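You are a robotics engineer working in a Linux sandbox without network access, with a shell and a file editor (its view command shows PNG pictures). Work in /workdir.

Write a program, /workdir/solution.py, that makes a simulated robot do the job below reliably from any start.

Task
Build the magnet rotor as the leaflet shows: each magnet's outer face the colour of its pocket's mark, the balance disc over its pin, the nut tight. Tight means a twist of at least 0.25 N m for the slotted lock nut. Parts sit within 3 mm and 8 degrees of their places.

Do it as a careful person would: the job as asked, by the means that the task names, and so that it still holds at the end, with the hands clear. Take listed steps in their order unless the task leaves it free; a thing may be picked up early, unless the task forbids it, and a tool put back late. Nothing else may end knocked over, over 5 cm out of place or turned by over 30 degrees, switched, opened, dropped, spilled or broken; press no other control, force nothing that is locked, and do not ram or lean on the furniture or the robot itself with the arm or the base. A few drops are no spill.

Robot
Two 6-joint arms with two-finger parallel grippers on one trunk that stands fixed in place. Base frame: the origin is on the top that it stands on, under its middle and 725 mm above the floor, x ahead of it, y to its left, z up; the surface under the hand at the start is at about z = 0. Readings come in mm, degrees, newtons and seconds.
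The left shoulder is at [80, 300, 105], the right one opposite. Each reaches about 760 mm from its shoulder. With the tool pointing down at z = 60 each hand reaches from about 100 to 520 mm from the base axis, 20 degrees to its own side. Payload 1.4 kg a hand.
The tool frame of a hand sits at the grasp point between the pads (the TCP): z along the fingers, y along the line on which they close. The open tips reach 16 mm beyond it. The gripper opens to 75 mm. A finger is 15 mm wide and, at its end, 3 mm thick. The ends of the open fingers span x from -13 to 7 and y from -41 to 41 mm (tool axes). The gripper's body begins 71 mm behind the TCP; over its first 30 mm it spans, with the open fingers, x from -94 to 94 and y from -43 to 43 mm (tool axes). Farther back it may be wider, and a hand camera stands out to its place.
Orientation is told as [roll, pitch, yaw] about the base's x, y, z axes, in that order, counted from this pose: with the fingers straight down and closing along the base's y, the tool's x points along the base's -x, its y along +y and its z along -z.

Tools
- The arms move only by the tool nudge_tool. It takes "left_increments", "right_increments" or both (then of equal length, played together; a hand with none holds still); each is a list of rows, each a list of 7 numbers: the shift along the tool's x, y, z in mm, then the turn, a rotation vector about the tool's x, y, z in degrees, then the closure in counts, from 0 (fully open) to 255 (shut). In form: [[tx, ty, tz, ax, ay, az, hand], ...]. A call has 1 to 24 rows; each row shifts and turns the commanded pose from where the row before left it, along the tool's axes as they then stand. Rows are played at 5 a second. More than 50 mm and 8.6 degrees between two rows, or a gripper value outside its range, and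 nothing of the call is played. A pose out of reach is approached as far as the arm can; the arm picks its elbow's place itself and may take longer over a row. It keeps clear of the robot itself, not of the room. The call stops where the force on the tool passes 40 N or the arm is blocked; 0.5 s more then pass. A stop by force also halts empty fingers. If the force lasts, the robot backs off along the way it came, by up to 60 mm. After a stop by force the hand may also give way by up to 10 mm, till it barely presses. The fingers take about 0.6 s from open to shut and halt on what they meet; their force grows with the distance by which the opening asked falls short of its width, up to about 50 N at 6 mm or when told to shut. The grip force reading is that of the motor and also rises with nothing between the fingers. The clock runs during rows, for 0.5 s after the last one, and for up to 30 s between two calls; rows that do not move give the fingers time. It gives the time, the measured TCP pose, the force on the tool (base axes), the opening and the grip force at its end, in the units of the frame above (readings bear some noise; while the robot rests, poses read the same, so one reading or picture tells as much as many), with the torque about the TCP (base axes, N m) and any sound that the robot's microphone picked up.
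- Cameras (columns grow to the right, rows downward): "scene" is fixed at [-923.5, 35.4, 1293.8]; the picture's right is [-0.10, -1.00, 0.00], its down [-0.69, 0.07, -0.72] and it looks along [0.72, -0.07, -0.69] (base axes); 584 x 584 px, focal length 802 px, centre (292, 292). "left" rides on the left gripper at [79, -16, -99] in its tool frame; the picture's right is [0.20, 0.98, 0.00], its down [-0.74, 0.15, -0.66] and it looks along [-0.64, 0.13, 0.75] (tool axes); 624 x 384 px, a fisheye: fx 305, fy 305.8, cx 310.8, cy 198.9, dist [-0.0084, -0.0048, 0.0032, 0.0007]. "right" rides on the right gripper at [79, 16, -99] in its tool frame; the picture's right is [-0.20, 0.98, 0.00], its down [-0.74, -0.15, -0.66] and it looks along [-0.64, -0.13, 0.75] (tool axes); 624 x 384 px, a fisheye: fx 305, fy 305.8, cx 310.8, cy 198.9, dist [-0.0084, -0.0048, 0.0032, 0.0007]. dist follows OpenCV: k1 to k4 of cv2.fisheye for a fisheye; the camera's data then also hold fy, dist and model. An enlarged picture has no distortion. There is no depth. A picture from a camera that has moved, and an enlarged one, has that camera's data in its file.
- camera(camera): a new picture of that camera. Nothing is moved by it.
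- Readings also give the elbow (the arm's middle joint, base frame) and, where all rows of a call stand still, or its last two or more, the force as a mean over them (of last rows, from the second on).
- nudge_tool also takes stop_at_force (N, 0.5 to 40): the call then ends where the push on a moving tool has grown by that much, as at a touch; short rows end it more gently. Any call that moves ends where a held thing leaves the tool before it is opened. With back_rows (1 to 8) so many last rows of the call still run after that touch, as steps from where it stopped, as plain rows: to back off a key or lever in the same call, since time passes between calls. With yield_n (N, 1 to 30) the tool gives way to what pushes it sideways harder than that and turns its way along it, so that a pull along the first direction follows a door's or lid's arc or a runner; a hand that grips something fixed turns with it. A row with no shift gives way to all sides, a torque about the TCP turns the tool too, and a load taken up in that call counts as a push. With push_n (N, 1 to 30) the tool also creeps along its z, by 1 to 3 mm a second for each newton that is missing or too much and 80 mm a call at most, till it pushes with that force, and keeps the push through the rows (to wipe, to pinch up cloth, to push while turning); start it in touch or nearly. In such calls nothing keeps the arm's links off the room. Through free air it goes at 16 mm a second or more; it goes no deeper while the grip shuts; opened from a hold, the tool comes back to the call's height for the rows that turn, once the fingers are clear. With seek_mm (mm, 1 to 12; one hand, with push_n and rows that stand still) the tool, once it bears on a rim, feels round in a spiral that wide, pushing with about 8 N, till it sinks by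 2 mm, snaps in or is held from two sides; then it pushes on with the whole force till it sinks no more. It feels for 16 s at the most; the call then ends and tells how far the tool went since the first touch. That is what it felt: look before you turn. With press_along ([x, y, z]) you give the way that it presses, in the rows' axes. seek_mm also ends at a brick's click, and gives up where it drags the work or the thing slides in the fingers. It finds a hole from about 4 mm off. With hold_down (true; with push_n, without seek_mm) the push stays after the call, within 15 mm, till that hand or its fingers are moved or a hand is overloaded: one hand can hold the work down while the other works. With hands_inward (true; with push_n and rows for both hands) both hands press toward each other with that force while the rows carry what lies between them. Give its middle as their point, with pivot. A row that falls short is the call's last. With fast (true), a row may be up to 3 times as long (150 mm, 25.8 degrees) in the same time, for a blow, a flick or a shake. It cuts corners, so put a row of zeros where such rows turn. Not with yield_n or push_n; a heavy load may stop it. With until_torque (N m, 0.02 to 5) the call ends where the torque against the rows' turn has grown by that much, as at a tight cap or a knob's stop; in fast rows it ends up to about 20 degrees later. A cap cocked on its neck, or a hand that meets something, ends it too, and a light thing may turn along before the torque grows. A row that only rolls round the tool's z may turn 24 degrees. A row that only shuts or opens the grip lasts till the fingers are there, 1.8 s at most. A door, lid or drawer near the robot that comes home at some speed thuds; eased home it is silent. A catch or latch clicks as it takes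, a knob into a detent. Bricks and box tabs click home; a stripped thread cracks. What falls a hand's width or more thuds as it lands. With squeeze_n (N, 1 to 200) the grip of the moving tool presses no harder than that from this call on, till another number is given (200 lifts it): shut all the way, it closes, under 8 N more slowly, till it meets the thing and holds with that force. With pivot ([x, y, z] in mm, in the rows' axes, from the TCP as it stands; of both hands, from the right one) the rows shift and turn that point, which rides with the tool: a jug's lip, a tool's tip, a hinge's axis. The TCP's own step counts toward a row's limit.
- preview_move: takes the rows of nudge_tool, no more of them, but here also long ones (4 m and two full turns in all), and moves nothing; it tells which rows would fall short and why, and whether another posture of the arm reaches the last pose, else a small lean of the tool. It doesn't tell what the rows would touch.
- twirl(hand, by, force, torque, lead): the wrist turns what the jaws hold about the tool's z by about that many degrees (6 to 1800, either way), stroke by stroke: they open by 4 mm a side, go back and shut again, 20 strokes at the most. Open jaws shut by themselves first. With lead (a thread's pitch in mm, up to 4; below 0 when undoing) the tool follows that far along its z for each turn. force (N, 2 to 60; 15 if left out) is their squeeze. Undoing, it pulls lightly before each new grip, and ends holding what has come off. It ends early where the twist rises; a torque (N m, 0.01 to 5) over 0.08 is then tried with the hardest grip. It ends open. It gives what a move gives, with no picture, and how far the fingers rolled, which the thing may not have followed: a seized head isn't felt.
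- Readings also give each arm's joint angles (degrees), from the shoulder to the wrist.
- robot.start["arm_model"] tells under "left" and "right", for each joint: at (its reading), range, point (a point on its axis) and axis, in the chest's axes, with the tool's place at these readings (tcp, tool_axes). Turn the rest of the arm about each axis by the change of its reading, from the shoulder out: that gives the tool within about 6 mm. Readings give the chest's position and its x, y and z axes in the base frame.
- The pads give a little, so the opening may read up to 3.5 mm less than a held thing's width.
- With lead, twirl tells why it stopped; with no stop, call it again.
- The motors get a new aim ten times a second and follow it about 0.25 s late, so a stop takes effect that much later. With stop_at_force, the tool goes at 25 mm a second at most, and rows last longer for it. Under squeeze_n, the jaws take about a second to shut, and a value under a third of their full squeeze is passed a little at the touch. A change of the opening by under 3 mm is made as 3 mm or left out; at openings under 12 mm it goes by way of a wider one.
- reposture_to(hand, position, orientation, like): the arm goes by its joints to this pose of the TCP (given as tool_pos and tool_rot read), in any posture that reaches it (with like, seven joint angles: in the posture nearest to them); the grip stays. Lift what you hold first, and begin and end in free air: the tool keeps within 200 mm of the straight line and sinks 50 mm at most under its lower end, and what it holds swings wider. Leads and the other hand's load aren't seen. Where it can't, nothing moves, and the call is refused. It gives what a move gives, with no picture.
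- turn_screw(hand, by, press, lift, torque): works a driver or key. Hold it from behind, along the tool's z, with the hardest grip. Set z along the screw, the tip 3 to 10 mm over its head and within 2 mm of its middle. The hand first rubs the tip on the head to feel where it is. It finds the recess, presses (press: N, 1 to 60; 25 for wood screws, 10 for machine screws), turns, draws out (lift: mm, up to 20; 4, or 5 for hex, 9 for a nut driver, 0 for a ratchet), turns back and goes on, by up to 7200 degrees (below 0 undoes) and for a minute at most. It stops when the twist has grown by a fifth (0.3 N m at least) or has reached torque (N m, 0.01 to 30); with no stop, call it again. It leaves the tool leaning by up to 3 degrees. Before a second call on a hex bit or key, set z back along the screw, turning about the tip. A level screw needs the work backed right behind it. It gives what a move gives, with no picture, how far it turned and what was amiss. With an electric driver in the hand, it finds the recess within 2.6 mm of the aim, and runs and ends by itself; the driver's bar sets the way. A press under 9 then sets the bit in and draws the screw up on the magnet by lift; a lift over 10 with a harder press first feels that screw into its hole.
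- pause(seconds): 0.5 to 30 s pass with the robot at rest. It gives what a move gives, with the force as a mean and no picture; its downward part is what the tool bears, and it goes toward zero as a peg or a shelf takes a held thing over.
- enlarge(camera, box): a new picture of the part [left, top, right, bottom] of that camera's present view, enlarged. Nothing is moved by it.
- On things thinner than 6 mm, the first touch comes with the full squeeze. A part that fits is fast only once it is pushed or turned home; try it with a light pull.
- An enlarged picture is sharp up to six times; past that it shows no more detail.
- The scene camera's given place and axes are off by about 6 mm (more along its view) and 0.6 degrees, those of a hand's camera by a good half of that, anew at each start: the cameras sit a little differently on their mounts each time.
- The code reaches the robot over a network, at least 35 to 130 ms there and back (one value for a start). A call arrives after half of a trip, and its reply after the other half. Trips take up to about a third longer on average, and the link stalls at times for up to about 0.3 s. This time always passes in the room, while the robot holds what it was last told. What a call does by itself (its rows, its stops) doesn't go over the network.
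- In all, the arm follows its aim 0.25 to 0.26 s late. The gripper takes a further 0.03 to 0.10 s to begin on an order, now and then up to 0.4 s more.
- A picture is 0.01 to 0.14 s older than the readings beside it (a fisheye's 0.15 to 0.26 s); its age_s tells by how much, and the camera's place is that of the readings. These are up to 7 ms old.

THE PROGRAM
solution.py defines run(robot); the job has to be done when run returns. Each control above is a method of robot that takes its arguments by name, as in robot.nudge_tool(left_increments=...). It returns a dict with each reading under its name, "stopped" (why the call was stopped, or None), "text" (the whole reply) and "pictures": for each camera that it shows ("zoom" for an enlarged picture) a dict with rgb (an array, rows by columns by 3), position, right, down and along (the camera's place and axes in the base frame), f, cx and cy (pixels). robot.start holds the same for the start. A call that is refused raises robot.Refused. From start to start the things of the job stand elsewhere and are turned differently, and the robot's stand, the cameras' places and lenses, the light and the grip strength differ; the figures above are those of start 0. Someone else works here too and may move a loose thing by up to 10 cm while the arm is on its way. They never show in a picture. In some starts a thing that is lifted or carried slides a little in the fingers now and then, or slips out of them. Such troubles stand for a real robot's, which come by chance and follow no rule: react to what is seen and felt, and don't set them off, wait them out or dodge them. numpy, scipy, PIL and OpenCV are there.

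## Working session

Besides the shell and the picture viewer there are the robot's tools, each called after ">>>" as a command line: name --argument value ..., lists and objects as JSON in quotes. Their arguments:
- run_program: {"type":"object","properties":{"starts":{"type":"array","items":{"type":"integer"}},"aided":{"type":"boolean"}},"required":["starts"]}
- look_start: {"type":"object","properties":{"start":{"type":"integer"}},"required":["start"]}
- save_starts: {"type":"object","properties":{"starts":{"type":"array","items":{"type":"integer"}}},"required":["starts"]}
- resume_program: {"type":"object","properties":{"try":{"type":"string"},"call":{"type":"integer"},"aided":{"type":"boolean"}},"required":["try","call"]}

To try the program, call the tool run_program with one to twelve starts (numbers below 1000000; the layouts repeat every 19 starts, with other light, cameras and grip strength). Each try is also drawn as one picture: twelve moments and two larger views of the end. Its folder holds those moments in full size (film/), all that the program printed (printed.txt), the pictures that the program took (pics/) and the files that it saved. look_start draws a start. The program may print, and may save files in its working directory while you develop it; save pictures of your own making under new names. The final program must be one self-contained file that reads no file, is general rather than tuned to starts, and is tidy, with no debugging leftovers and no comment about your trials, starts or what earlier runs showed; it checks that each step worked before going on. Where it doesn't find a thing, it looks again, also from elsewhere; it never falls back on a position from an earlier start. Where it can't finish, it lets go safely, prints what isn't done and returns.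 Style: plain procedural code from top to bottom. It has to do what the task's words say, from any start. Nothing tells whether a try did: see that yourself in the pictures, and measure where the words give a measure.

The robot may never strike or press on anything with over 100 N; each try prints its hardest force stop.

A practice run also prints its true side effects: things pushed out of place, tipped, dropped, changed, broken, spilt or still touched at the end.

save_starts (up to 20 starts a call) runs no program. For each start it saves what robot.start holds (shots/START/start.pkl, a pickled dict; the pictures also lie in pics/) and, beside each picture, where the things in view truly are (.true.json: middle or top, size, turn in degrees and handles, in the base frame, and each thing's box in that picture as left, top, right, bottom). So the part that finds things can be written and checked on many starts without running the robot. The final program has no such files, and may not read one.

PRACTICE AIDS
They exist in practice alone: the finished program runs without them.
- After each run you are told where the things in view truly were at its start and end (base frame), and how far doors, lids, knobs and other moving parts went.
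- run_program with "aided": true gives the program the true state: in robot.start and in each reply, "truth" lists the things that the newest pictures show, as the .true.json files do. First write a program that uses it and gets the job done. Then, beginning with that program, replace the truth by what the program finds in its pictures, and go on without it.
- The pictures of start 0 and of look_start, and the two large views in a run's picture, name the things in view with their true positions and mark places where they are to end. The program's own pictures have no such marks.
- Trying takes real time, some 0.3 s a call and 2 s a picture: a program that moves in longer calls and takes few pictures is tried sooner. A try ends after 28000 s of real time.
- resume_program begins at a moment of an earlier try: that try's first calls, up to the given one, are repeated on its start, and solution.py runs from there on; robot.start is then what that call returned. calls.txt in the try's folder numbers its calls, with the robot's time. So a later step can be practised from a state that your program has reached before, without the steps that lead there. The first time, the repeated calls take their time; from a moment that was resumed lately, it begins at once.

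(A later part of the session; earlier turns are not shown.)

```bash
cd /workdir && wc -l parts/*.py && cat parts/p1_geom.py parts/p2_motion.py
```

```text
  195 parts/p1_geom.py
  232 parts/p2_motion.py
  160 parts/p3_models.py
  345 parts/p4_vision.py
  186 parts/p5_search.py
  217 parts/p6_handling.py
 1335 total
"""Builds the magnet rotor: red-marked pockets, blue-marked pockets, balance disc, lock nut.

Lengths are in mm and angles in degrees. A pose is a 4 x 4 matrix in the base frame.
The arms' readings are only roughly true, so every part is measured with the hand's own
camera, by fitting its edges, right before it is gripped or set down.
"""
import itertools

import cv2
import numpy as np
from numpy.linalg import inv, norm
from scipy.optimize import least_squares, linear_sum_assignment
from scipy.spatial import ConvexHull
from scipy.spatial.transform import Rotation

# The robot.
DOWN = np.diag([-1.0, 1.0, -1.0])            # tool axes with the fingers straight down
SHOULDER = np.array([20.0, 0.0, 105.0])      # from the foot of an arm
UPPER_ARM = np.array([0.0, 0.0, 264.0])
FOREARM = np.array([245.0, 0.0, 60.0])
WRIST_DROP = np.array([0.0, 0.0, -74.0])
WRIST = np.array([-44.0, 0.0, -166.3])       # where the last two axes meet, in the tool frame
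LOW = np.array([-140.0, -86.0, 16.0, -87.0, -85.0, -116.0])
HIGH = np.array([140.0, 116.0, 172.0, 87.0, 85.0, 116.0])
FRICTION = np.array([0.2, 0.5, 0.65, 0.5, 0.65, 0.35])   # degrees by which a joint trails its command
TUCKED = np.array([0.0, -35.0, 100.0, 82.0, 0.0, 0.0])
PARKED = np.array([0.0, -25.0, 75.0, 84.0, 0.0, 0.0])    # the hand is above everything
OPEN = 75.0
HOVER = 45.0
TIP_CORNERS = np.array([[6.5, 0.0, 16.0], [-5.0, 0.0, 16.0]])
FINGER = [(5, 1.5, 14, 2), (-3.5, 1.5, 14, 2), (4, 2.3, 5, 3.5), (-10, 2.3, 5, 3.5), (2.5, 3.5, -7, 5),
          (-19, 3.5, -7, 5), (0, 7, -22, 8), (-15, 7, -22, 8), (-29, 7, -22, 8), (-4, 12, -40, 13),
          (-24, 12, -40, 13), (-46, 10, -40, 13), (-6, 15, -58, 18), (-35, 15, -58, 18), (-62, 10, -55, 16),
          (-85, 10, -55, 16)]                # spheres: x, distance outside the pad, z, radius
PALM = [[-22, -24, -82, 24], [-22, 24, -82, 24], [-74, -24, -82, 24], [-74, 24, -82, 24], [-44, 0, -120, 42]]
LINK_RADIUS = 48.0
POLE = [(58, 55), (45, 120), (32, 900)]      # radius and top of the trunk's foot, clamp and tube

# The parts. Each has its frame in the middle of its underside, the core in that of its top face.
CORE_TOP = 99.0
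SHAFT_TOP = 52.0                             # above the core's top, as are the next three
THREAD_TOP = 35.0
PIN_TOP = 10.0
HUB_TOP = 18.0
POCKET_RADIUS = 44.0
PIN_RADIUS = 29.0
MAGNET = np.array([8.0, 26.0, 45.0])         # the red face looks along +x
HOLDER_TOP = 19.0
SLOT_FLOOR = 4.5
PLATE_TOP = 5.0
NUT_HEIGHT = 13.0


class Record:
    """A plain bundle of named values."""

    def __init__(self, **values):
        vars(self).update(values)


class Trouble(Exception):
    """An attempt that has failed."""


# ---------------------------------------------------------------- geometry

def turn(axis, degrees):
    """Rotation matrices about x, y or z (axis 0, 1 or 2)."""
    angle = np.radians(degrees)
    i, j = (axis + 1) % 3, (axis + 2) % 3
    R = np.zeros(np.shape(angle) + (3, 3))
    R[..., axis, axis] = 1
    R[..., i, i] = R[..., j, j] = np.cos(angle)
    R[..., j, i] = np.sin(angle)
    R[..., i, j] = -np.sin(angle)
    return R


def frame(position=(0, 0, 0), R=np.eye(3)):
    T = np.zeros(np.shape(R)[:-2] + (4, 4))
    T[..., :3, :3], T[..., :3, 3], T[..., 3, 3] = R, position, 1
    return T


def flat(position, yaw=0.0):
    return frame(position, turn(2, yaw))


def carry(T, points):
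    return np.asarray(points) @ T[:3, :3].T + T[:3, 3]


def shifted(T, by):
    return frame(T[..., :3, 3] + by, T[..., :3, :3])


def raised(T, height):
    return shifted(T, [0, 0, height])


def step_pose(step):
    """The pose for a shift and a rotation vector, six numbers in all."""
    return frame(step[:3], Rotation.from_rotvec(step[3:], degrees=True).as_matrix())


def step_between(A, B):
    """The shift and the rotation vector that lead from A to B, in A's axes."""
    D = inv(A) @ B
    return np.r_[D[:3, 3], Rotation.from_matrix(D[:3, :3]).as_rotvec(degrees=True)]


def blend(A, B, share):
    return A @ step_pose(share * step_between(A, B))


def heading(vector):
    return np.degrees(np.arctan2(vector[1], vector[0]))


def wrap(degrees):
    return (degrees + 180) % 360 - 180


def angle_between(a, b):
    return np.degrees(np.arccos(np.clip(a @ b / norm(a) / norm(b), -1, 1)))


def apart(a, b):
    """Distance on the bench between two points or poses."""
    a, b = (p[:2, 3] if np.ndim(p) == 2 else np.asarray(p)[:2] for p in (a, b))
    return norm(a - b)


def ring(radius, z, count, start=0.0):
    angle = np.radians(start + np.arange(count) * 360 / count)
    return np.column_stack([radius * np.cos(angle), radius * np.sin(angle), np.full(count, float(z))])


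def leaning(yaw, lean):
    """Tool axes with the fingers pointing down and, by the lean, towards the yaw."""
    return turn(2, yaw) @ turn(1, -lean) @ DOWN


# ---------------------------------------------------------------- kinematics

def links(arm, q):
    """Elbow, end of the forearm and tool pose for one set of joint angles or for many."""
    q = np.moveaxis(np.asarray(q, float), -1, 0)
    swing = turn(2, q[0])
    pitch = swing @ turn(1, q[1] + q[2] + q[3] - 180)
    elbow = arm.foot + swing @ SHOULDER + swing @ turn(1, q[1]) @ UPPER_ARM
    forearm_end = elbow + swing @ turn(1, q[1] + q[2] - 90) @ FOREARM
    R = pitch @ turn(0, q[4]) @ turn(2, q[5]) @ DOWN
    return elbow, forearm_end, frame(forearm_end + pitch @ WRIST_DROP - R @ WRIST, R)


def joints(arm, T):
    """Joint angles for one tool pose or for many; out of reach the elbow comes out straight."""
    wrist = T[..., :3, 3] + T[..., :3, :3] @ WRIST - arm.foot
    swing = np.arctan2(wrist[..., 1], wrist[..., 0])
    M = turn(2, -np.degrees(swing)) @ T[..., :3, :3] @ DOWN
    pitch = np.arctan2(M[..., 0, 2], M[..., 2, 2])
    out = np.hypot(wrist[..., 0], wrist[..., 1]) - SHOULDER[0] - WRIST_DROP[2] * np.sin(pitch)
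    up = wrist[..., 2] - SHOULDER[2] - WRIST_DROP[2] * np.cos(pitch)
    a, b, span = norm(UPPER_ARM), norm(FOREARM), np.hypot(out, up)
    shoulder = np.arctan2(out, up) - np.arccos(np.clip((span**2 + a**2 - b**2) / (2 * span * a), -1, 1))
    elbow = np.arccos(np.clip((span**2 - a**2 - b**2) / (2 * a * b), -1, 1)) + np.arctan2(FOREARM[2], FOREARM[0])
    return np.degrees(np.stack([swing, shoulder, elbow, pitch + np.pi - shoulder - elbow,
                                -np.arcsin(np.clip(M[..., 1, 2], -1, 1)),
                                np.arctan2(M[..., 1, 0], M[..., 1, 1])], -1))


def true_pose(arm, q, errors=None):
    """Where the tool truly is at these readings of the joints."""
    errors = arm.errors if errors is None else errors
    return links(arm, q + errors[:6])[2] @ frame(errors[6:])


def joints_for(arm, T):
    """The readings of the joints at which the tool truly is at T."""
    return joints(arm, T @ frame(-arm.errors[6:])) - arm.errors[:6]


def tool(arm):
    return true_pose(arm, joints(arm, arm.reading))


def slack(arm, poses):
    """Degrees left to the nearest joint limit; below zero where a pose is out of reach."""
    T = np.asarray(poses) @ frame(-arm.errors[6:])
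    q = joints(arm, T)
    read = q - arm.errors[:6]
    bend = (np.minimum(q, read)[..., 2] - 24) / 3
    return np.minimum(np.minimum(read - LOW, HIGH - read).min(-1), bend)



# ---------------------------------------------------------------- clearance

def hand_spheres(arm, opening):
    """Spheres that fill the hand, as x, y, z and radius in the tool frame."""
    fingers = [[x, side * (opening / 2 + out), z, radius] for x, out, z, radius in FINGER for side in (-1, 1)]
    camera = [[79, arm.mount[1, 3], -99, 18], [45, 0.7 * arm.mount[1, 3], -105, 12], [15, 0, -110, 14]]
    return np.array(fingers + camera + PALM, float)


def link_spheres(arm, q):
    """Centres of spheres of LINK_RADIUS along the links, and the tool poses."""
    elbow, forearm_end, T = links(arm, q)
    shoulder = arm.foot + turn(2, q[..., 0]) @ SHOULDER
    wrist = T[..., :3, 3] + T[..., :3, :3] @ WRIST
    outward = (turn(2, q[..., 0]) @ turn(1, q[..., 1:4].sum(-1) - 180))[..., 0]
    centres = [shoulder + s * (elbow - shoulder) for s in (0.4, 0.7, 1.0)]
    centres += [elbow + s * (forearm_end - elbow) for s in (0.25, 0.5, 0.75, 1.0)]
    return np.stack(centres + [wrist, wrist + 60 * outward], -2), T


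def blocks_of(thing):
    """Upright rounded boxes round a thing: x, y, yaw, half sizes, corner radius, bottom, top."""
    T = thing.pose
    if T[2, 2] < 0.9:
        return [[*T[:2, 3], 0, 0, 0, thing.kind.radius, -50, carry(T, thing.kind.hull)[:, 2].max()]]
    return [[*carry(T, [x, y, 0])[:2], heading(T[:3, 0]), half_x, half_y, radius, -50, T[2, 3] + top]
            for x, y, half_x, half_y, radius, top in thing.kind.blocks]


def obstacles(cell, arm, spare):
    """Blocks round all that an arm may hit; the other arm is parked whenever this one moves."""
    other = cell.arms[arm is cell.arms[0]]
    centres, T = link_spheres(other, PARKED)
    spheres = [(centre, LINK_RADIUS) for centre in centres]
    spheres += [(centre, 70) for centre in carry(T, [[-20, 0, -30], [-50, 0, -90], [50, 0, -99]])]
    rows = [[x, y, 0, 0, 0, radius, z - radius, z + radius] for (x, y, z), radius in spheres]
    rows += [[0, 0, 0, 0, 0, radius, -50, top] for radius, top in POLE]
    rows += [[*other.foot[:2], 0, 0, 0, 60, -50, 200]]
    for thing in cell.things:
        if thing is not spare and thing is not arm.load:
            rows += blocks_of(thing)
    return rows


def gaps(points, blocks):
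    """Distance from each point to the nearest block or to the bench."""
    x, y, z = np.moveaxis(np.asarray(points, np.float32), -1, 0)
    least = z.copy()
    for bx, by, yaw, half_x, half_y, radius, bottom, top in np.array(blocks, np.float32):
        cos, sin = np.cos(np.radians(yaw)), np.sin(np.radians(yaw))
        u, v = abs((x - bx) * cos + (y - by) * sin) - half_x, abs((y - by) * cos - (x - bx) * sin) - half_y
        side = np.hypot(u.clip(0), v.clip(0)) + np.maximum(u, v).clip(max=0) - radius
        level = np.maximum(z - top, bottom - z)
        least = np.minimum(least, np.hypot(side.clip(0), level.clip(0)) + np.maximum(side, level).clip(max=0))
    return least


def clearance(cell, arm, q, opening, spare=None, fine=False):
    """The smallest gap round the arm at each set of true joint angles.

    Fine work brings the fingertips close to things on purpose, so there their gaps count for more.
    """
    blocks = obstacles(cell, arm, spare)
    centres, T = link_spheres(arm, q)
    spheres = hand_spheres(arm, opening)
    if arm.load is not None and not fine:
        points = carry(arm.hold, arm.load.kind.hull)
        spheres = np.vstack([spheres, np.column_stack([points, np.zeros(len(points))])])
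    points = np.einsum("nij,sj->nsi", T[:, :3, :3], spheres[:, :3]) + T[:, None, :3, 3]
    hand = gaps(points, blocks + [[*arm.foot[:2], 0, 0, 0, 55, -50, 250]]) - spheres[:, 3]
    if fine:
        hand *= np.clip(25 / spheres[:, 3], 1, 10)
    return np.minimum(hand.min(1), gaps(centres, blocks).min(1) - LINK_RADIUS)


def comfort(cell, arm, poses, opening, rise=0.0, spare=None):
    """How easily the arm works at each tool pose and above it; below zero where it cannot."""
    poses = np.asarray(poses)
    score = np.minimum(4 * np.minimum(slack(arm, poses), slack(arm, raised(poses, rise))) - 8, 25)
    for height in {0.0, rise}:
        fit = score > 0
        if fit.any():
            q = joints(arm, raised(poses[fit], height))
            score[fit] = np.minimum(score[fit], clearance(cell, arm, q, opening, spare, fine=True))
    return score


# ---------------------------------------------------------------- moving

def listen(cell, reply):
    for arm in cell.arms:
        roll, pitch, yaw = reply[arm.name + "_tool_rot"]
        arm.reading = frame(reply[arm.name + "_tool_pos"], turn(2, yaw) @ turn(1, pitch) @ turn(0, roll) @ DOWN)
        arm.width = reply[arm.name + "_width"]
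        arm.moment = np.array(reply[arm.name + "_moment"])


def play(cell, arm, path, rest=0, **options):
    """Command these sets of joint readings, one a row. Tells whether the arm got through them."""
    poses = list(links(arm, np.reshape(path, (-1, 6)))[2])
    poses += [poses[-1] if poses else arm.command] * rest
    closure = int(round(255 * (1 - arm.opening / OPEN)))
    for first in range(0, len(poses), 24):
        batch = [arm.command] + poses[first:first + 24]
        rows = [[*step_between(A, B).tolist(), closure] for A, B in zip(batch, batch[1:])]
        reply = cell.robot.nudge_tool(**{arm.name + "_increments": rows}, **options)
        listen(cell, reply)
        cut_short = bool(reply["stopped"]) or "out of reach" in reply["text"]
        arm.command = arm.reading if cut_short else batch[-1]
        if arm.load is not None and arm.width < arm.grasp.width - 5:
            lose_load(cell, arm)
        if cut_short:
            return False
    return True


def lose_load(cell, arm):
    thing, arm.load, arm.sag = arm.load, None, arm.bare_sag
    mislay(cell, thing, tool(arm) @ arm.hold)
    raise Trouble(f"the {thing.kind.name} slipped out of the fingers")


def mislay(cell, thing, T):
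    """Put a thing, last known to be near T, on the list of those to look for."""
    cell.things = [other for other in cell.things if thing not in (other, other.holder)]
    cell.missing.append(new_thing(thing.kind, T))


def paced(arm, corners, millimetres, degrees):
    """Joint angles along the straight lines between these, spaced by the tool's travel."""
    path = []
    for a, b in zip(corners, corners[1:]):
        T = links(arm, np.linspace(a, b, 13))[2]
        steps = np.array([step_between(A, B) for A, B in zip(T, T[1:])])
        count = 12 * max(norm(steps[:, :3], axis=1).max() / millimetres, norm(steps[:, 3:], axis=1).max() / degrees)
        path += list(np.linspace(a, b, int(np.ceil(count)) + 1)[1:])
    return np.reshape(path, (-1, 6))


def swing(cell, arm, corners, millimetres=35.0, degrees=8.0, rest=1, **options):
    """Move by the joints through these readings."""
    aims, last = [joints(arm, arm.command)], joints(arm, arm.reading)
    for q in corners:
        lag = np.where(abs(q - last) > 0.15, FRICTION * np.sign(q - last), arm.lag)
        if (lag != arm.lag).any():
            aims.append(last + arm.sag + lag + 0.1 * (q - last))
        aims.append(q + arm.sag + lag)
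        last, arm.lag = q, lag
    return play(cell, arm, paced(arm, aims, millimetres, degrees), rest, **options)


def glide(cell, arm, T, millimetres=10.0, rest=0, **options):
    """Move straight to a true tool pose."""
    start = tool(arm)
    shares = np.linspace(0, 1, 2 + int(norm(T[:3, 3] - start[:3, 3]) / 25))[1:]
    return swing(cell, arm, [joints_for(arm, blend(start, T, s)) for s in shares], millimetres, 5.0, rest, **options)


def float_to(cell, arm, T, millimetres=10.0):
    """Glide through free air, learn from the miss how the arm sags, and make up for it."""
    goal = joints_for(arm, T)
    for _ in range(3):
        moving = abs(goal - joints(arm, arm.reading)) > 0.6
        glide(cell, arm, T, millimetres, rest=1)
        short = goal - joints(arm, arm.reading)
        say('float', step_between(T, tool(arm)), short * 10, moving * 1)
        if apart(T, tool(arm)) < 2.5 and abs(T[2, 3] - tool(arm)[2, 3]) < 2.5:
            return
        arm.sag += 0.8 * short.clip(-2.5, 2.5) * moving


def settle(cell, arm, T, tolerance, point=(0, 0, 0), tries=6):
    """Work against the joints' friction until a point of the tool frame lies where it would at T."""
    goal = joints_for(arm, T)
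    for _ in range(tries):
        miss = (carry(T, point) - carry(tool(arm), point)) * [1, 1, 0.7]
        if norm(miss) < tolerance and norm(step_between(tool(arm), T)[3:]) < 1.5:
            return True
        short = goal - joints(arm, arm.reading)
        pull = np.sign(short) * (joints(arm, arm.command) - joints(arm, arm.reading) - arm.sag)
        pull = np.where(abs(short) > 0.1, np.clip(pull, 0.6 * FRICTION, 3 * FRICTION), pull)
        arm.lag = np.sign(short) * pull
        play(cell, arm, [goal + arm.sag + arm.lag], rest=1)
    return False


def route(cell, arm, goal):
    """Joint readings through which the arm gets to the goal: as low a way as stays well clear."""
    start = joints(arm, arm.reading)
    wanted = min(25.0, clearance(cell, arm, np.array([start, goal]) + arm.errors[:6], arm.opening).min() - 1)
    ways = []
    for first, second in sorted(itertools.product((0, 0.08, 0.2, 0.4, 0.7, 1), repeat=2), key=sum):
        corners = [q + share * np.r_[0, (PARKED - q)[1:5], 0] for q, share in ((start, first), (goal, second))] + [goal]
        path = np.vstack([np.linspace(a, b, 2 + int(abs(b - a).max())) for a, b in zip([start] + corners, corners)])
        gap = clearance(cell, arm, path + arm.errors[:6], arm.opening)
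        if gap.min() >= wanted and (gap < 25).sum() <= 8:
            return corners
        ways.append((gap.min() < min(wanted, 5), (25 - gap).clip(0).sum(), corners))
    blocked, _, corners = min(ways, key=lambda way: way[:2])
    if blocked:
        raise Trouble(f"the {arm.name} arm finds no clear way")
    return corners


def travel(cell, arm, goal):
    """Go through free air to these joint readings, and learn by how much the arm sags there."""
    if goal is not PARKED:
        park(cell, cell.arms[arm is cell.arms[0]])
    for _ in range(2):
        through = swing(cell, arm, route(cell, arm, goal), 35.0 if arm.load is None else 28.0, rest=2)
        trail = joints(arm, arm.command) - joints(arm, arm.reading) - arm.sag
        say('travel', arm.name, goal, trail / FRICTION, arm.sag * 10)
        if not through or abs(trail).max() > 8:
            arm.command = arm.reading
            raise Trouble(f"the {arm.name} arm was stopped on its way")
        arm.lag = np.where(abs(trail) > 0.5 * FRICTION, FRICTION * np.sign(trail), arm.lag)
        excess = trail - trail.clip(-1.3 * FRICTION, 1.3 * FRICTION)
        arm.sag += excess
        if abs(excess).max() < 1:
            return


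def set_opening(cell, arm, opening, **options):
    arm.opening = min(opening, OPEN)
    play(cell, arm, [], rest=3, **options)


def park(cell, arm):
    if abs(joints(arm, arm.reading) - PARKED).max() > 5:
        travel(cell, arm, PARKED)
```

```bash
cd /workdir && cat parts/p3_models.py parts/p4_vision.py
```

```text
# ---------------------------------------------------------------- the parts' shapes
# An edge model has a row for each sample: its point, the edge's direction, the way to its
# inner side, the normal of the face that shows it, and how the colour changes inwards.

RED, BLUE, DARK, BRIGHT, ANY = np.array([[0, 1, 0, 0], [0, 0, 1, 0], [-1, 0, 0, 0], [1, 0, 0, 0], [0, 0, 0, 0]], float)
UP = np.array([0.0, 0.0, 1.0])


def line(a, b, inward, facing, colour, spacing=2.5):
    a, b = np.array(a, float), np.array(b, float)
    count = int(norm(b - a) / spacing + 0.5)
    points = a + np.outer((np.arange(count) + 0.5) / max(count, 1), b - a)
    return np.hstack([points, np.tile(np.r_[(b - a) / norm(b - a), inward, facing, colour], (count, 1))])


def panel(corners, colour):
    """The edges of a flat face whose corners run anticlockwise."""
    corners = np.array(corners, float)
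    facing = np.cross(corners[1] - corners[0], corners[2] - corners[1])
    facing /= norm(facing)
    return np.vstack([line(a, b, np.cross(facing, b - a) / norm(b - a), facing, colour)
                      for a, b in zip(corners, np.roll(corners, -1, 0))])


def circle(radius, z, count, colour=ANY, foot=False):
    """A level circle: the rim of a top face, or the foot of a round wall."""
    out, up = ring(1, 0, count), np.tile(UP, (count, 1))
    sides = [up, out] if foot else [-out, up]
    return np.hstack([ring(radius, z, count), np.cross(up, out), *sides, np.tile(colour, (count, 1))])


def outline(eye, corners, colour=ANY, spacing=2.5):
    """The silhouette of a convex body as seen from the eye."""
    middle = corners.mean(0)
    axes = np.linalg.svd([middle - eye])[2]
    seen = (corners - eye) @ axes.T
    rim = corners[ConvexHull(seen[:, 1:] / seen[:, :1]).vertices]
    lines = []
    for a, b in zip(rim, np.roll(rim, -1, 0)):
        inward = np.cross(eye - a, b - a)
        inward *= np.sign(inward @ (middle - a)) / norm(inward)
        lines.append(line(a, b, inward, (eye - a) / norm(eye - a), colour, spacing))
    return np.vstack(lines)


def placed(edges, T):
    directions = edges[:, 3:12].reshape(-1, 3, 3) @ T[:3, :3].T
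    return np.hstack([carry(T, edges[:, :3]), directions.reshape(-1, 9), edges[:, 12:]])


def box(size, bevel=0.0, foot=(0, 0, 0)):
    signs = np.array(list(itertools.product((-1, 1), repeat=3)))
    corners = np.vstack([signs * (np.array(size) / 2 - bevel * (1 - axis)) for axis in np.eye(3)])
    return np.unique(corners, axis=0) + foot + size[2] / 2 * UP


def drum(radius, bottom, top, count=24):
    return np.vstack([ring(radius, bottom, count), ring(radius, top, count)])


def in_sight(points, eye, bodies, margin):
    """Which points none of these convex bodies, grown by the margin, hides from the eye."""
    clear = np.ones(points.shape[:-1], bool)
    for body in bodies:
        planes = ConvexHull(body).equations
        start = planes[:, :3] @ eye + planes[:, 3] - margin
        rate = (points - eye) @ planes[:, :3].T + 1e-9
        enter = np.where(rate < 0, -start / rate, 0).max(-1)
        clear &= enter >= np.where(rate > 0, -start / rate, 1).min(-1).clip(max=1)
    return clear


def unhidden(edges, eye, bodies, margin):
    return edges[in_sight(edges[:, :3], eye, bodies, margin)]


def finger_edges(width):
    lines = []
    for side in (-1, 1):
        for a, b, inward in (((6, 0, 15.7), (-3.5, 0, 15.7), (0, 0, -1)),
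                             ((-6.62, 0, 13), (-19.68, 0, -2), (1, 0, 0)),
                             ((6.7, 1.4, 16), (6.7, 3, 16), (0, 0, -1)),
                             ((7, 3.08, 13), (7, 6.81, -8), (0, -side, 0))):
            a, b = ((x, side * (width / 2 + out), z) for x, out, z in (a, b))
            lines.append(line(a, b, inward, (0.6, 0, -0.8), DARK, 0.7 if a[2] == 16 else 2.0))
    return np.vstack(lines)


def finger_bodies(width):
    levels = [[(7, 3, 16), (-5, 3, 16), (7, 7, -10), (-27, 6, -10)],
              [(7, 7, -10), (-27, 6, -10), (7, 34, -62), (-72, 30, -62)]]
    return [np.array([(x, side * (width / 2 + t), z) for x, out, z in level for t in (0, out)])
            for level in levels for side in (-1, 1)]


def core_edges(eye):
    parts = [circle(55, -0.6, 60), circle(8.1, SHAFT_TOP, 20)]
    for index in range(8):
        colour = BLUE if index % 2 else RED
        top = panel([(49.56, -8.18, 0), (54.11, -8.18, 0), (54.11, 8.18, 0), (49.56, 8.18, 0)], colour)
        side = panel([(55.3, -7.35, -17.1), (55.3, 7.35, -17.1), (55.3, 7.35, -1.3), (55.3, -7.35, -1.3)], colour)
        parts.append(placed(np.vstack([top, side]), flat((0, 0, 0), 45 * index)))
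    return unhidden(np.vstack(parts), eye, [drum(11, 0, SHAFT_TOP - 2, 10)], 0)


def magnet_edges(eye):
    """The silhouette, and the seam where the red half meets the blue one."""
    edges = outline(eye, box(MAGNET, 0.6), spacing=1.5)
    edges[:, 12:] = np.where(edges[:, :1] > 0, RED, BLUE)
    seams = [line((0, 13 * s, 1), (0, 13 * s, 44), (1, 0, 0), (0, s, 0), (RED - BLUE) / 2, 1.5) for s in (-1, 1)]
    seams += [line((0, -12, z), (0, 12, z), (1, 0, 0), s * UP, (RED - BLUE) / 2, 1.5) for s, z in ((-1, 0), (1, 45))]
    return np.vstack([edges] + seams)


def holder_edges(eye, slots=()):
    """The white block and the magnets that stand in these slots."""
    corners = np.array([(54.7, -59.7, 0), (54.7, 59.7, 0), (-54.7, 59.7, 0), (-54.7, -59.7, 0)])
    parts = [panel(corners + HOLDER_TOP * UP, BRIGHT)[::2]]
    parts += [line(a, b, UP, (a + b) / norm(a + b), ANY, 8) for a, b in zip(corners, np.roll(corners, -1, 0))]
    magnets = [box(MAGNET - 16 * UP, 0.6, slot + 16 * UP) for slot in slots]
    edges = np.vstack(parts + [outline(eye, magnet, ANY, 3) for magnet in magnets])
    return unhidden(edges[(edges[:, 2] < 20) | (edges[:, 2] > 21.5)], eye, magnets, -0.3)


def pin_edges(eye):
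    edges = outline(eye, drum(2.5, 0, PIN_TOP, 12) + [PIN_RADIUS, 0, 0], ANY, 0.8)
    return edges[edges[:, 2] > 0.5]


def disc_edges(eye):
    edges = np.vstack([circle(50, PLATE_TOP - 0.2, 80), circle(50, 0.2, 80, foot=True), circle(20.7, HUB_TOP, 36),
                       circle(21, PLATE_TOP, 36, foot=True), circle(12.5, HUB_TOP, 30)])
    return unhidden(edges, eye, [drum(21, PLATE_TOP, HUB_TOP, 16)], -0.5)


def nut_edges(eye):
    return np.vstack([outline(eye, drum(19, 0.2, NUT_HEIGHT - 0.2, 48), ANY, 2),
                      circle(18.8, NUT_HEIGHT, 40), circle(12.7, NUT_HEIGHT, 40)])


def kind_of(name, edges, hull, blocks, level, period, tilt_error):
    """Blocks are x, y, half sizes, corner radius and top; the period is that of its outline's turn."""
    middle = (hull.max(0) + hull.min(0)) / 2
    return Record(name=name, edges=edges, hull=hull, blocks=blocks, level=level, period=period,
                  tilt_error=tilt_error, middle=middle, radius=norm(hull - middle, axis=1).max())


SLOTS = np.array([[x, y, SLOT_FLOOR] for x in (-24, 24) for y in (-32, 32)])
CORE = kind_of("rotor core", core_edges, np.vstack([drum(55, -18, 0), ring(10, SHAFT_TOP, 6)]),
               [(0, 0, 0, 0, 55, 0), (0, 0, 0, 0, 12, THREAD_TOP), (0, 0, 0, 0, 10, SHAFT_TOP), (0, 0, 0, 0, 92, -82)],
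               CORE_TOP, 90, 0.2)
HOLDER = kind_of("magnet holder", holder_edges, box((110, 120, HOLDER_TOP)), [(0, 0, 55, 60, 0, HOLDER_TOP)], 0.0, 180, 0.4)
BAR = kind_of("magnet", magnet_edges, box(MAGNET), [(0, 0, 4, 13, 0, 45)], 0.0, 360, 2.0)
DISC = kind_of("balance disc", disc_edges, np.vstack([drum(50, 0, PLATE_TOP, 16), ring(21, HUB_TOP, 12)]),
               [(0, 0, 0, 0, 50, PLATE_TOP), (0, 0, 0, 0, 21, HUB_TOP)], 0.0, 0, 0.5)
NUT = kind_of("lock nut", nut_edges, drum(19, 0, NUT_HEIGHT, 12), [(0, 0, 0, 0, 19, NUT_HEIGHT)], 0.0, 0, 2.0)
LEAFLET = kind_of("leaflet", None, np.array([(x, y, z) for x in (-210, 210) for y, z in ((-96, 0), (57, 265), (96, 0))]),
                  [(0, 9.5 * step + 10, 215, 116 - 9.5 * step, 10, 33 * step + 38) for step in range(8)], 0.0, 360, 0.5)


# ---------------------------------------------------------------- seeing

def view_of(picture, pose, bodies=(), warmth=0.0):
    """A picture as brightness, redness, blueness and greenness, with its camera and what is in the way."""
    rgb = np.float32(picture["rgb"] * np.exp([-warmth / 2, 0, warmth / 2]))
    red, green, blue = np.moveaxis(cv2.GaussianBlur(rgb, (0, 0), 1.0), -1, 0)
    features = np.dstack([red + green + blue + 30, 4 * (red - green), 4 * (blue - red), 4 * (2 * green - red - blue)])
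    return Record(rgb=rgb, features=features, pose=pose, bodies=list(bodies),
                  f=np.array([picture["f"], picture.get("fy", picture["f"])]),
                  centre=np.array([picture["cx"], picture["cy"]]) - 0.5, dist=picture.get("dist"))


def pixels(lens, local):
    """Where points in the camera's axes lie in its picture."""
    if lens.dist is None:
        return lens.centre + lens.f * local[..., :2] / np.maximum(local[..., 2:], 1)
    off_axis = norm(local[..., :2], axis=-1, keepdims=True) + 1e-9
    angle = np.arctan2(off_axis, local[..., 2:])
    return lens.centre + lens.f * local[..., :2] / off_axis * angle * np.polyval([*lens.dist[::-1], 1], angle**2)


def project(view, points):
    return pixels(view, (points - view.pose[:3, 3]) @ view.pose[:3, :3])


def inside(view, uv):
    return ((uv > 3) & (uv < np.array(view.features.shape[1::-1]) - 4)).all(-1)


def sample(image, uv):
    grid = np.float32(uv).reshape(-1, uv.shape[-2], 2)
    values = cv2.remap(image, grid[..., 0], grid[..., 1], cv2.INTER_LINEAR, borderMode=cv2.BORDER_REPLICATE)
    return values.reshape(uv.shape[:-1] + image.shape[2:])


def scale_at(view, point):
    """Pixels to a millimetre."""
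    return view.f[0] / max((point - view.pose[:3, 3]) @ view.pose[:3, 2], 30)


def hand_view(arm, picture):
    T = tool(arm)
    bodies = [carry(T, body) for body in finger_bodies(arm.width)]
    if arm.load is not None:
        bodies.append(carry(T @ arm.hold, arm.load.kind.hull))
    return view_of(picture, T @ arm.mount, bodies, arm.warmth)


def close_up(cell, arm, points, margin=0.0):
    """An enlarged picture of these points and what lies round them; None if they are out of sight."""
    points = np.vstack([points + margin * step for step in ring(1, 0, 8)])
    uv = pixels(arm.lens, carry(inv(tool(arm) @ arm.mount), points))
    if inside(arm.lens, uv).mean() < 0.3:
        return None
    size = np.array(arm.lens.features.shape[1::-1])
    low, high = (uv.min(0) - 4).clip(0, size - 24), (uv.max(0) + 4).clip(24, size)
    reply = cell.robot.enlarge(camera=arm.name, box=[int(value) for value in (*low, *high)])
    return hand_view(arm, reply["pictures"]["zoom"])


def behind_core(cell, view):
    """The same view, for things on the bench that the core may hide."""
    if cell.core not in cell.things:
        return view
    bodies = [carry(cell.core.pose, body) for body in (drum(57, -62, 0, 12), drum(13, 0, SHAFT_TOP, 8))]
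    return Record(**{**vars(view), "bodies": view.bodies + bodies})


def visible_edges(view, model, T):
    eye = view.pose[:3, 3]
    edges = unhidden(placed(model(carry(inv(T), eye)), T), eye, view.bodies, 0.8)
    sight = eye - edges[:, :3]
    facing = (sight * edges[:, 9:12]).sum(1) > 0.2 * norm(sight, axis=1)
    return placed(edges[facing & inside(view, project(view, edges[:, :3]))], inv(T))


def edge_normals(view, edges):
    """Each edge's place in the picture, and the way across it to its inner side."""
    uv = project(view, edges[:, :3])
    along, inward = (project(view, edges[:, :3] + 0.1 * edges[:, k:k + 3]) - uv for k in (3, 6))
    across = along[:, ::-1] * [-1, 1] / (norm(along, axis=1, keepdims=True) + 1e-9)
    return uv, across * np.sign((inward * across).sum(1, keepdims=True))


def contrast(change, colours, brightness):
    return np.where(colours.any(-1), (change * colours).sum(-1), norm(change, axis=-1)) / (4 * brightness)


def best_match(view, model, poses, shifts, spacing):
    """Of all these poses, each moved by each shift, the one whose edges show the most contrast."""
    reach = max(1.0, 0.6 * spacing * scale_at(view, poses[0][:3, 3]))
    features = cv2.GaussianBlur(view.features, (0, 0), 0.6 * reach)
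    best, most = poses[0], -np.inf
    for T in poses:
        edges = placed(visible_edges(view, model, T), T)
        edges = edges[::1 + len(edges) // 120]
        if len(edges) < 15:
            continue
        across = reach * edge_normals(view, edges)[1]
        uv = project(view, edges[:, :3] + shifts[:, None])
        inner, outer = sample(features, uv + across), sample(features, uv - across)
        steps = contrast(inner - outer, edges[:, 12:], (inner + outer)[..., 0] / 2)
        score = (steps.clip(-0.1, 0.1) * inside(view, uv)).mean(1)
        if score.max() > most:
            best, most = shifted(T, shifts[score.argmax()]), score.max()
    return best


def grid(spacing, *spans):
    axes = [spacing * np.arange(-int(span / spacing), int(span / spacing) + 1) for span in spans]
    return np.stack(np.meshgrid(*axes, indexing="ij"), -1).reshape(-1, len(spans))


def find_edges(view, edges, reach):
    """For each edge the nearest strong step within so many pixels: its place, normal and whether there is one."""
    uv, across = edge_normals(view, edges)
    reach = max(3, int(reach))
    offsets = np.arange(-reach - 1, reach + 2)
    profile = sample(view.features, uv[:, None] + across[:, None] * offsets[:, None])
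    steps = contrast(profile[:, 2:] - profile[:, :-2], edges[:, None, 12:], profile[..., 0].mean(1, keepdims=True))
    rows = np.arange(len(edges))
    peak = (np.minimum(steps, 0.064 + 0.2 * steps) * (1 - 0.5 * (offsets[1:-1] / reach)**2)).argmax(1)
    for _ in range(2):
        peak = peak.clip(1, 2 * reach - 1)
        peak += np.argmax([steps[rows, peak + k] for k in (-1, 0, 1)], axis=0) - 1
    found = (peak > 0) & (peak < 2 * reach)
    peak = peak.clip(1, 2 * reach - 1)
    before, top, after = (steps[rows, peak + k] for k in (-1, 0, 1))
    offset = peak - reach + np.clip(0.5 * (before - after) / np.minimum(before - 2 * top + after, -1e-9), -1, 1)
    return uv + across * offset[:, None], across, found & (top > 0.02)


def fit_edges(view, model, guess, spread, reaches=(3, 2, 1.2, 0.8)):
    """The pose that lays a model on the picture's edges, and the share of its edges that are borne out.

    The spread tells how far each of the six parts of a step may well lead from the guess.
    """
    T, scale, prior = guess, scale_at(view, guess[:3, 3]), np.array(spread, float)**-2
    nudges = [step_pose(0.01 * unit) for unit in np.eye(6)]
    for reach in reaches:
        edges = visible_edges(view, model, T)
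        if len(edges) < 20:
            return guess, 0.0
        seen, across, found = find_edges(view, placed(edges, T), reach * scale)

        def misses(pose):
            return ((seen - project(view, carry(pose, edges[:, :3]))) * across).sum(1) / scale

        for width in (0.5 * reach, 0.5 * reach, 0.3 * reach, 0.3 * reach):
            miss = misses(T)
            slope = np.column_stack([(miss - misses(T @ nudge)) / 0.01 for nudge in nudges])
            weighted = slope.T * found / (1 + (miss / width)**2)**2 / (2 * width)**2
            T = T @ step_pose(np.linalg.solve(weighted @ slope + np.diag(prior),
                                              weighted @ miss - prior * step_between(guess, T)))
    return T, np.mean(found & (abs(misses(T)) < max(0.5, 1 / scale)))


def colours_at(view, points):
    """1 where the picture is red, -1 where it is blue, else 0."""
    values = sample(view.features, project(view, points))
    red, blue = (values[..., channel] / (4 * values[..., 0]) for channel in (1, 2))
    return 1.0 * ((red > 0.09) & (red > -0.7 * blue)) - 1.0 * (blue > 0.09)


def painted(view, T, lowest=1.0):
    """How well a magnet at T bears out the colours: 1 fully, -1 if they are swapped; None if it is hidden."""
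    spots = [line((2 * x, -9, 45), (2 * x, 9, 45), UP, UP, ANY) for x in (-1, 1)]
    for x, y in itertools.product((-1, 1), repeat=2):
        spots.append(line((2 * x, 13 * y, lowest), (2 * x, 13 * y, 44.5), UP, (0, y, 0), ANY, 6))
        spots.append(line((4 * x, 6 * y, lowest), (4 * x, 6 * y, 44.5), UP, (x, 0, 0), ANY, 4))
    spots = visible_edges(view, lambda eye: np.vstack(spots), T)
    if len(spots) < 6:
        return None
    return np.mean(colours_at(view, carry(T, spots[:, :3])) * np.sign(spots[:, 0]))


def hole_turn(view, T):
    """By how much the small hole of a disc at T lies turned from its x axis; None if it doesn't show."""
    angles = np.arange(0, 360, 0.5)
    spots = np.vstack([ring(1.8, PLATE_TOP, 12), ring(4.4, PLATE_TOP, 12)]) + [PIN_RADIUS, 0, 0]
    points = carry(T, spots @ turn(2, -angles))
    uv = project(view, points)
    bodies = view.bodies + [carry(T, drum(21, PLATE_TOP, HUB_TOP))]
    seen = inside(view, uv) & in_sight(points, view.pose[:3, 3], bodies, 0.3)
    values = sample(view.features, uv)
    steps = contrast(values[:, :12] - values[:, 12:], ANY, values[:, 12:, 0])
    score = np.percentile(steps * seen[:, :12] * seen[:, 12:], 30, axis=1)
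    near = abs(wrap(angles - angles[score.argmax()])) < 8
    say('hole', score.max(), score[~near].max(), angles[score.argmax()])
    if score.max() < max(0.04, 2 * score[~near].max()):
        return None
    weights = (score - score.max() / 2).clip(0) * near
    return heading(weights @ ring(1, 0, len(angles)))


# ---------------------------------------------------------------- measuring

def calibrate_camera(cell, arm):
    """Find where the camera truly sits from the outline of the open fingers, and its cast from their grey."""
    T = tool(arm)
    edges = finger_edges(arm.width)
    view = close_up(cell, arm, carry(T, edges[:, :3]), 8)
    view.bodies = []
    shifts = grid(1.0, 10, 10, 7) * [1, 1, 2] @ view.pose[:3, :3].T
    guess = best_match(view, lambda eye: edges, [T], shifts, 1.5)
    seen, quality = fit_edges(view, lambda eye: edges, guess, (9, 9, 9, 0.01, 0.01, 0.01), (2, 1.2, 0.8))
    if quality > 0.7:
        arm.mount = inv(seen) @ T @ arm.mount
        spots = [(x, side * arm.width / 2, z) for x in (-4, 0, 4) for z in (-4, 0, 4, 8) for side in (-1, 1)]
        red, _, blue = sample(view.rgb, project(view, carry(seen, spots))).mean(0)
        arm.warmth += np.log(red / blue)
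    return quality > 0.7


def levelled(T, height):
    return flat([*T[:2, 3], height], heading(T[:3, 0]))


def calibrate_arms(cell):
    """Fit the joints' errors to all that has been seen: things stand level, and the core stays put."""
    side, q, seen, level, tilt_error, core = (np.array([getattr(sighting, name) for sighting in cell.sightings])
                                              for name in ("side", "q", "seen", "level", "tilt_error", "core"))
    error = 0.3 + norm(seen[:, :3, 3], axis=1) / 250

    def placings(errors):
        poses = [true_pose(arm, q, own) for arm, own in zip(cell.arms, errors.reshape(2, 9))]
        return np.where(side[:, None, None], poses[1], poses[0]) @ seen

    def misses(errors):
        T = placings(errors)
        parts = [errors / np.tile([2.0] * 6 + [0.7] * 3, 2), (T[:, 2, 3] - level) / error,
                 np.degrees(T[:, 0, 2]) / tilt_error, np.degrees(T[:, 1, 2]) / tilt_error]
        if core.any():
            middle = np.average(T[core], axis=0, weights=error[core]**-2)
            parts += [((T[core, :2, 3] - middle[:2, 3]) / error[core, None]).ravel(),
                      np.degrees(T[core, :3, 0] @ middle[:3, 1]) / 0.5]
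        return np.concatenate(parts)

    errors = least_squares(misses, np.concatenate([arm.errors for arm in cell.arms]), loss="soft_l1", f_scale=2).x
    cell.arms[0].errors, cell.arms[1].errors = errors.reshape(2, 9)
    for sighting, T in zip(cell.sightings, placings(errors)):
        if sighting.thing.sighting is sighting:
            sighting.thing.pose = levelled(T, sighting.level)
    for thing in cell.things:
        if thing.holder is not None:
            thing.pose = thing.holder.pose @ thing.slot


def new_thing(kind, pose=None, holder=None, slot=None):
    return Record(kind=kind, pose=pose, holder=holder, slot=slot, sighting=None, view=None)


def note(cell, arm, thing, T):
    """Take in that a thing's view shows it standing at T. Returns that pose by the improved calibration."""
    kind, seen = thing.kind, inv(tool(arm)) @ T
    thing.sighting = Record(thing=thing, side=cell.arms.index(arm), q=joints(arm, arm.reading), seen=seen,
                            level=kind.level, tilt_error=kind.tilt_error, core=kind is CORE)
    cell.sightings.append(thing.sighting)
    calibrate_arms(cell)
    change = tool(arm) @ seen @ inv(T)
    thing.view.pose, thing.view.bodies = change @ thing.view.pose, [carry(change, body) for body in thing.view.bodies]
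    return change @ T


def magnets_in(cell, holder):
    return [thing for thing in cell.things if thing.holder is holder]


def model_of(cell, thing):
    if thing.kind is not HOLDER:
        return thing.kind.edges
    return lambda eye: holder_edges(eye, [magnet.slot[:3, 3] for magnet in magnets_in(cell, thing)])


def locate(view, kind, model, guess, span, turns):
    """Fit a level thing within a span of the guess. Returns its pose and the quality of the fit."""
    spacing = max(2.0, span / 12)
    shifts = np.pad(grid(spacing, span, span), ((0, 0), (0, 1)))
    T = best_match(view, model, [guess @ flat((0, 0, 0), yaw) for yaw in turns], shifts, spacing)
    spread = (20, 20, 15, 3, 3, 10 if kind.period else 0.01)
    return fit_edges(view, model, T, spread, (2 * spacing, 3, 2, 1.2, 0.8))


def measure(cell, arm, thing, span=14.0):
    """The pose of a standing thing as seen from where the arm is; None if it isn't there."""
    kind = thing.kind
    points = carry(thing.pose, kind.hull)
    if arm.load is not None:
        points = np.vstack([points, carry(tool(arm) @ arm.hold, arm.load.kind.hull)])
    view = close_up(cell, arm, points, span)
    if view is None:
        return None
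    if arm.load is not None:
        measure_load(cell, arm, view)
    thing.view = view if kind is CORE else behind_core(cell, view)
    turns = (-6, -3, 0, 3, 6) if kind.period else [0]
    T, quality = locate(thing.view, kind, model_of(cell, thing), thing.pose, span, turns)
    return note(cell, arm, thing, T) if quality > 0.55 else None


def viewpoints(cell, arm, thing, nearest=115):
    """Joint readings for looking at a thing, each as unlike those before it as can be."""
    middle = carry(thing.pose, thing.kind.middle)
    for distance in nearest + np.array([0, 55, 125, 205]):
        poses = np.array([frame(middle, leaning(yaw, lean)) @ frame((0, 0, -distance))
                          for yaw in range(0, 360, 20) for lean in (0, 12, 24, 36, 48)])
        q = joints_for(arm, poses[comfort(cell, arm, poses, OPEN) > 15])
        q = q[clearance(cell, arm, q + arm.errors[:6], OPEN) > 25] if len(q) else q
        if len(q) > 3:
            break
    q = q[(abs(q[:, 4]) < 35) & (abs(q[:, 5]) < 95)]
    chosen = [q[norm(q[:, 4:] * [3, 1], axis=1).argmin()]] if len(q) else []
    while 0 < len(chosen) < min(6, len(q)):
        chosen.append(q[np.min([norm((q - old) * [1, 1, 1, 2, 2, 1], axis=1) for old in chosen], axis=0).argmax()])
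    return chosen


def measure_load(cell, arm, view):
    """Refresh how the load sits in the fingers. Tells whether it was seen there.

    The pads leave it three ways to slide: along the tool's x and z, and about its y.
    """
    T, hold = tool(arm), arm.gripped

    def model(eye):
        return placed(arm.load.kind.edges(carry(inv(hold), eye)), hold)

    bare = Record(**{**vars(view), "bodies": view.bodies[:4]})
    seen, quality = fit_edges(bare, model, T, (0.5, 0.1, 0.3, 0.1, 0.6, 0.1))
    step = step_between(T, seen)
    if quality < 0.6 or norm(step[:3]) > 1.5 or norm(step[3:]) > 1.5:
        pad = frame((0, 0, 10))
        poses = [T @ pad @ frame(R=turn(1, pitch)) @ inv(pad) for pitch in range(-24, 25, 3)]
        shifts = (grid(1.0, 10, 0, 10) + [0, 0, 6]) @ T[:3, :3].T
        slid, better = fit_edges(bare, model, best_match(bare, model, poses, shifts, 1.5), (3, 0.1, 3, 0.1, 5, 0.1))
        say('slid?', quality, step, better, step_between(T, slid))
        if better > max(0.5, quality):
            seen, quality = slid, better
            arm.gripped = inv(T) @ seen @ hold
    if quality > 0.5:
        arm.hold = inv(T) @ seen @ hold
        view.bodies[4] = carry(T @ arm.hold, arm.load.kind.hull)
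    return quality > 0.5
```

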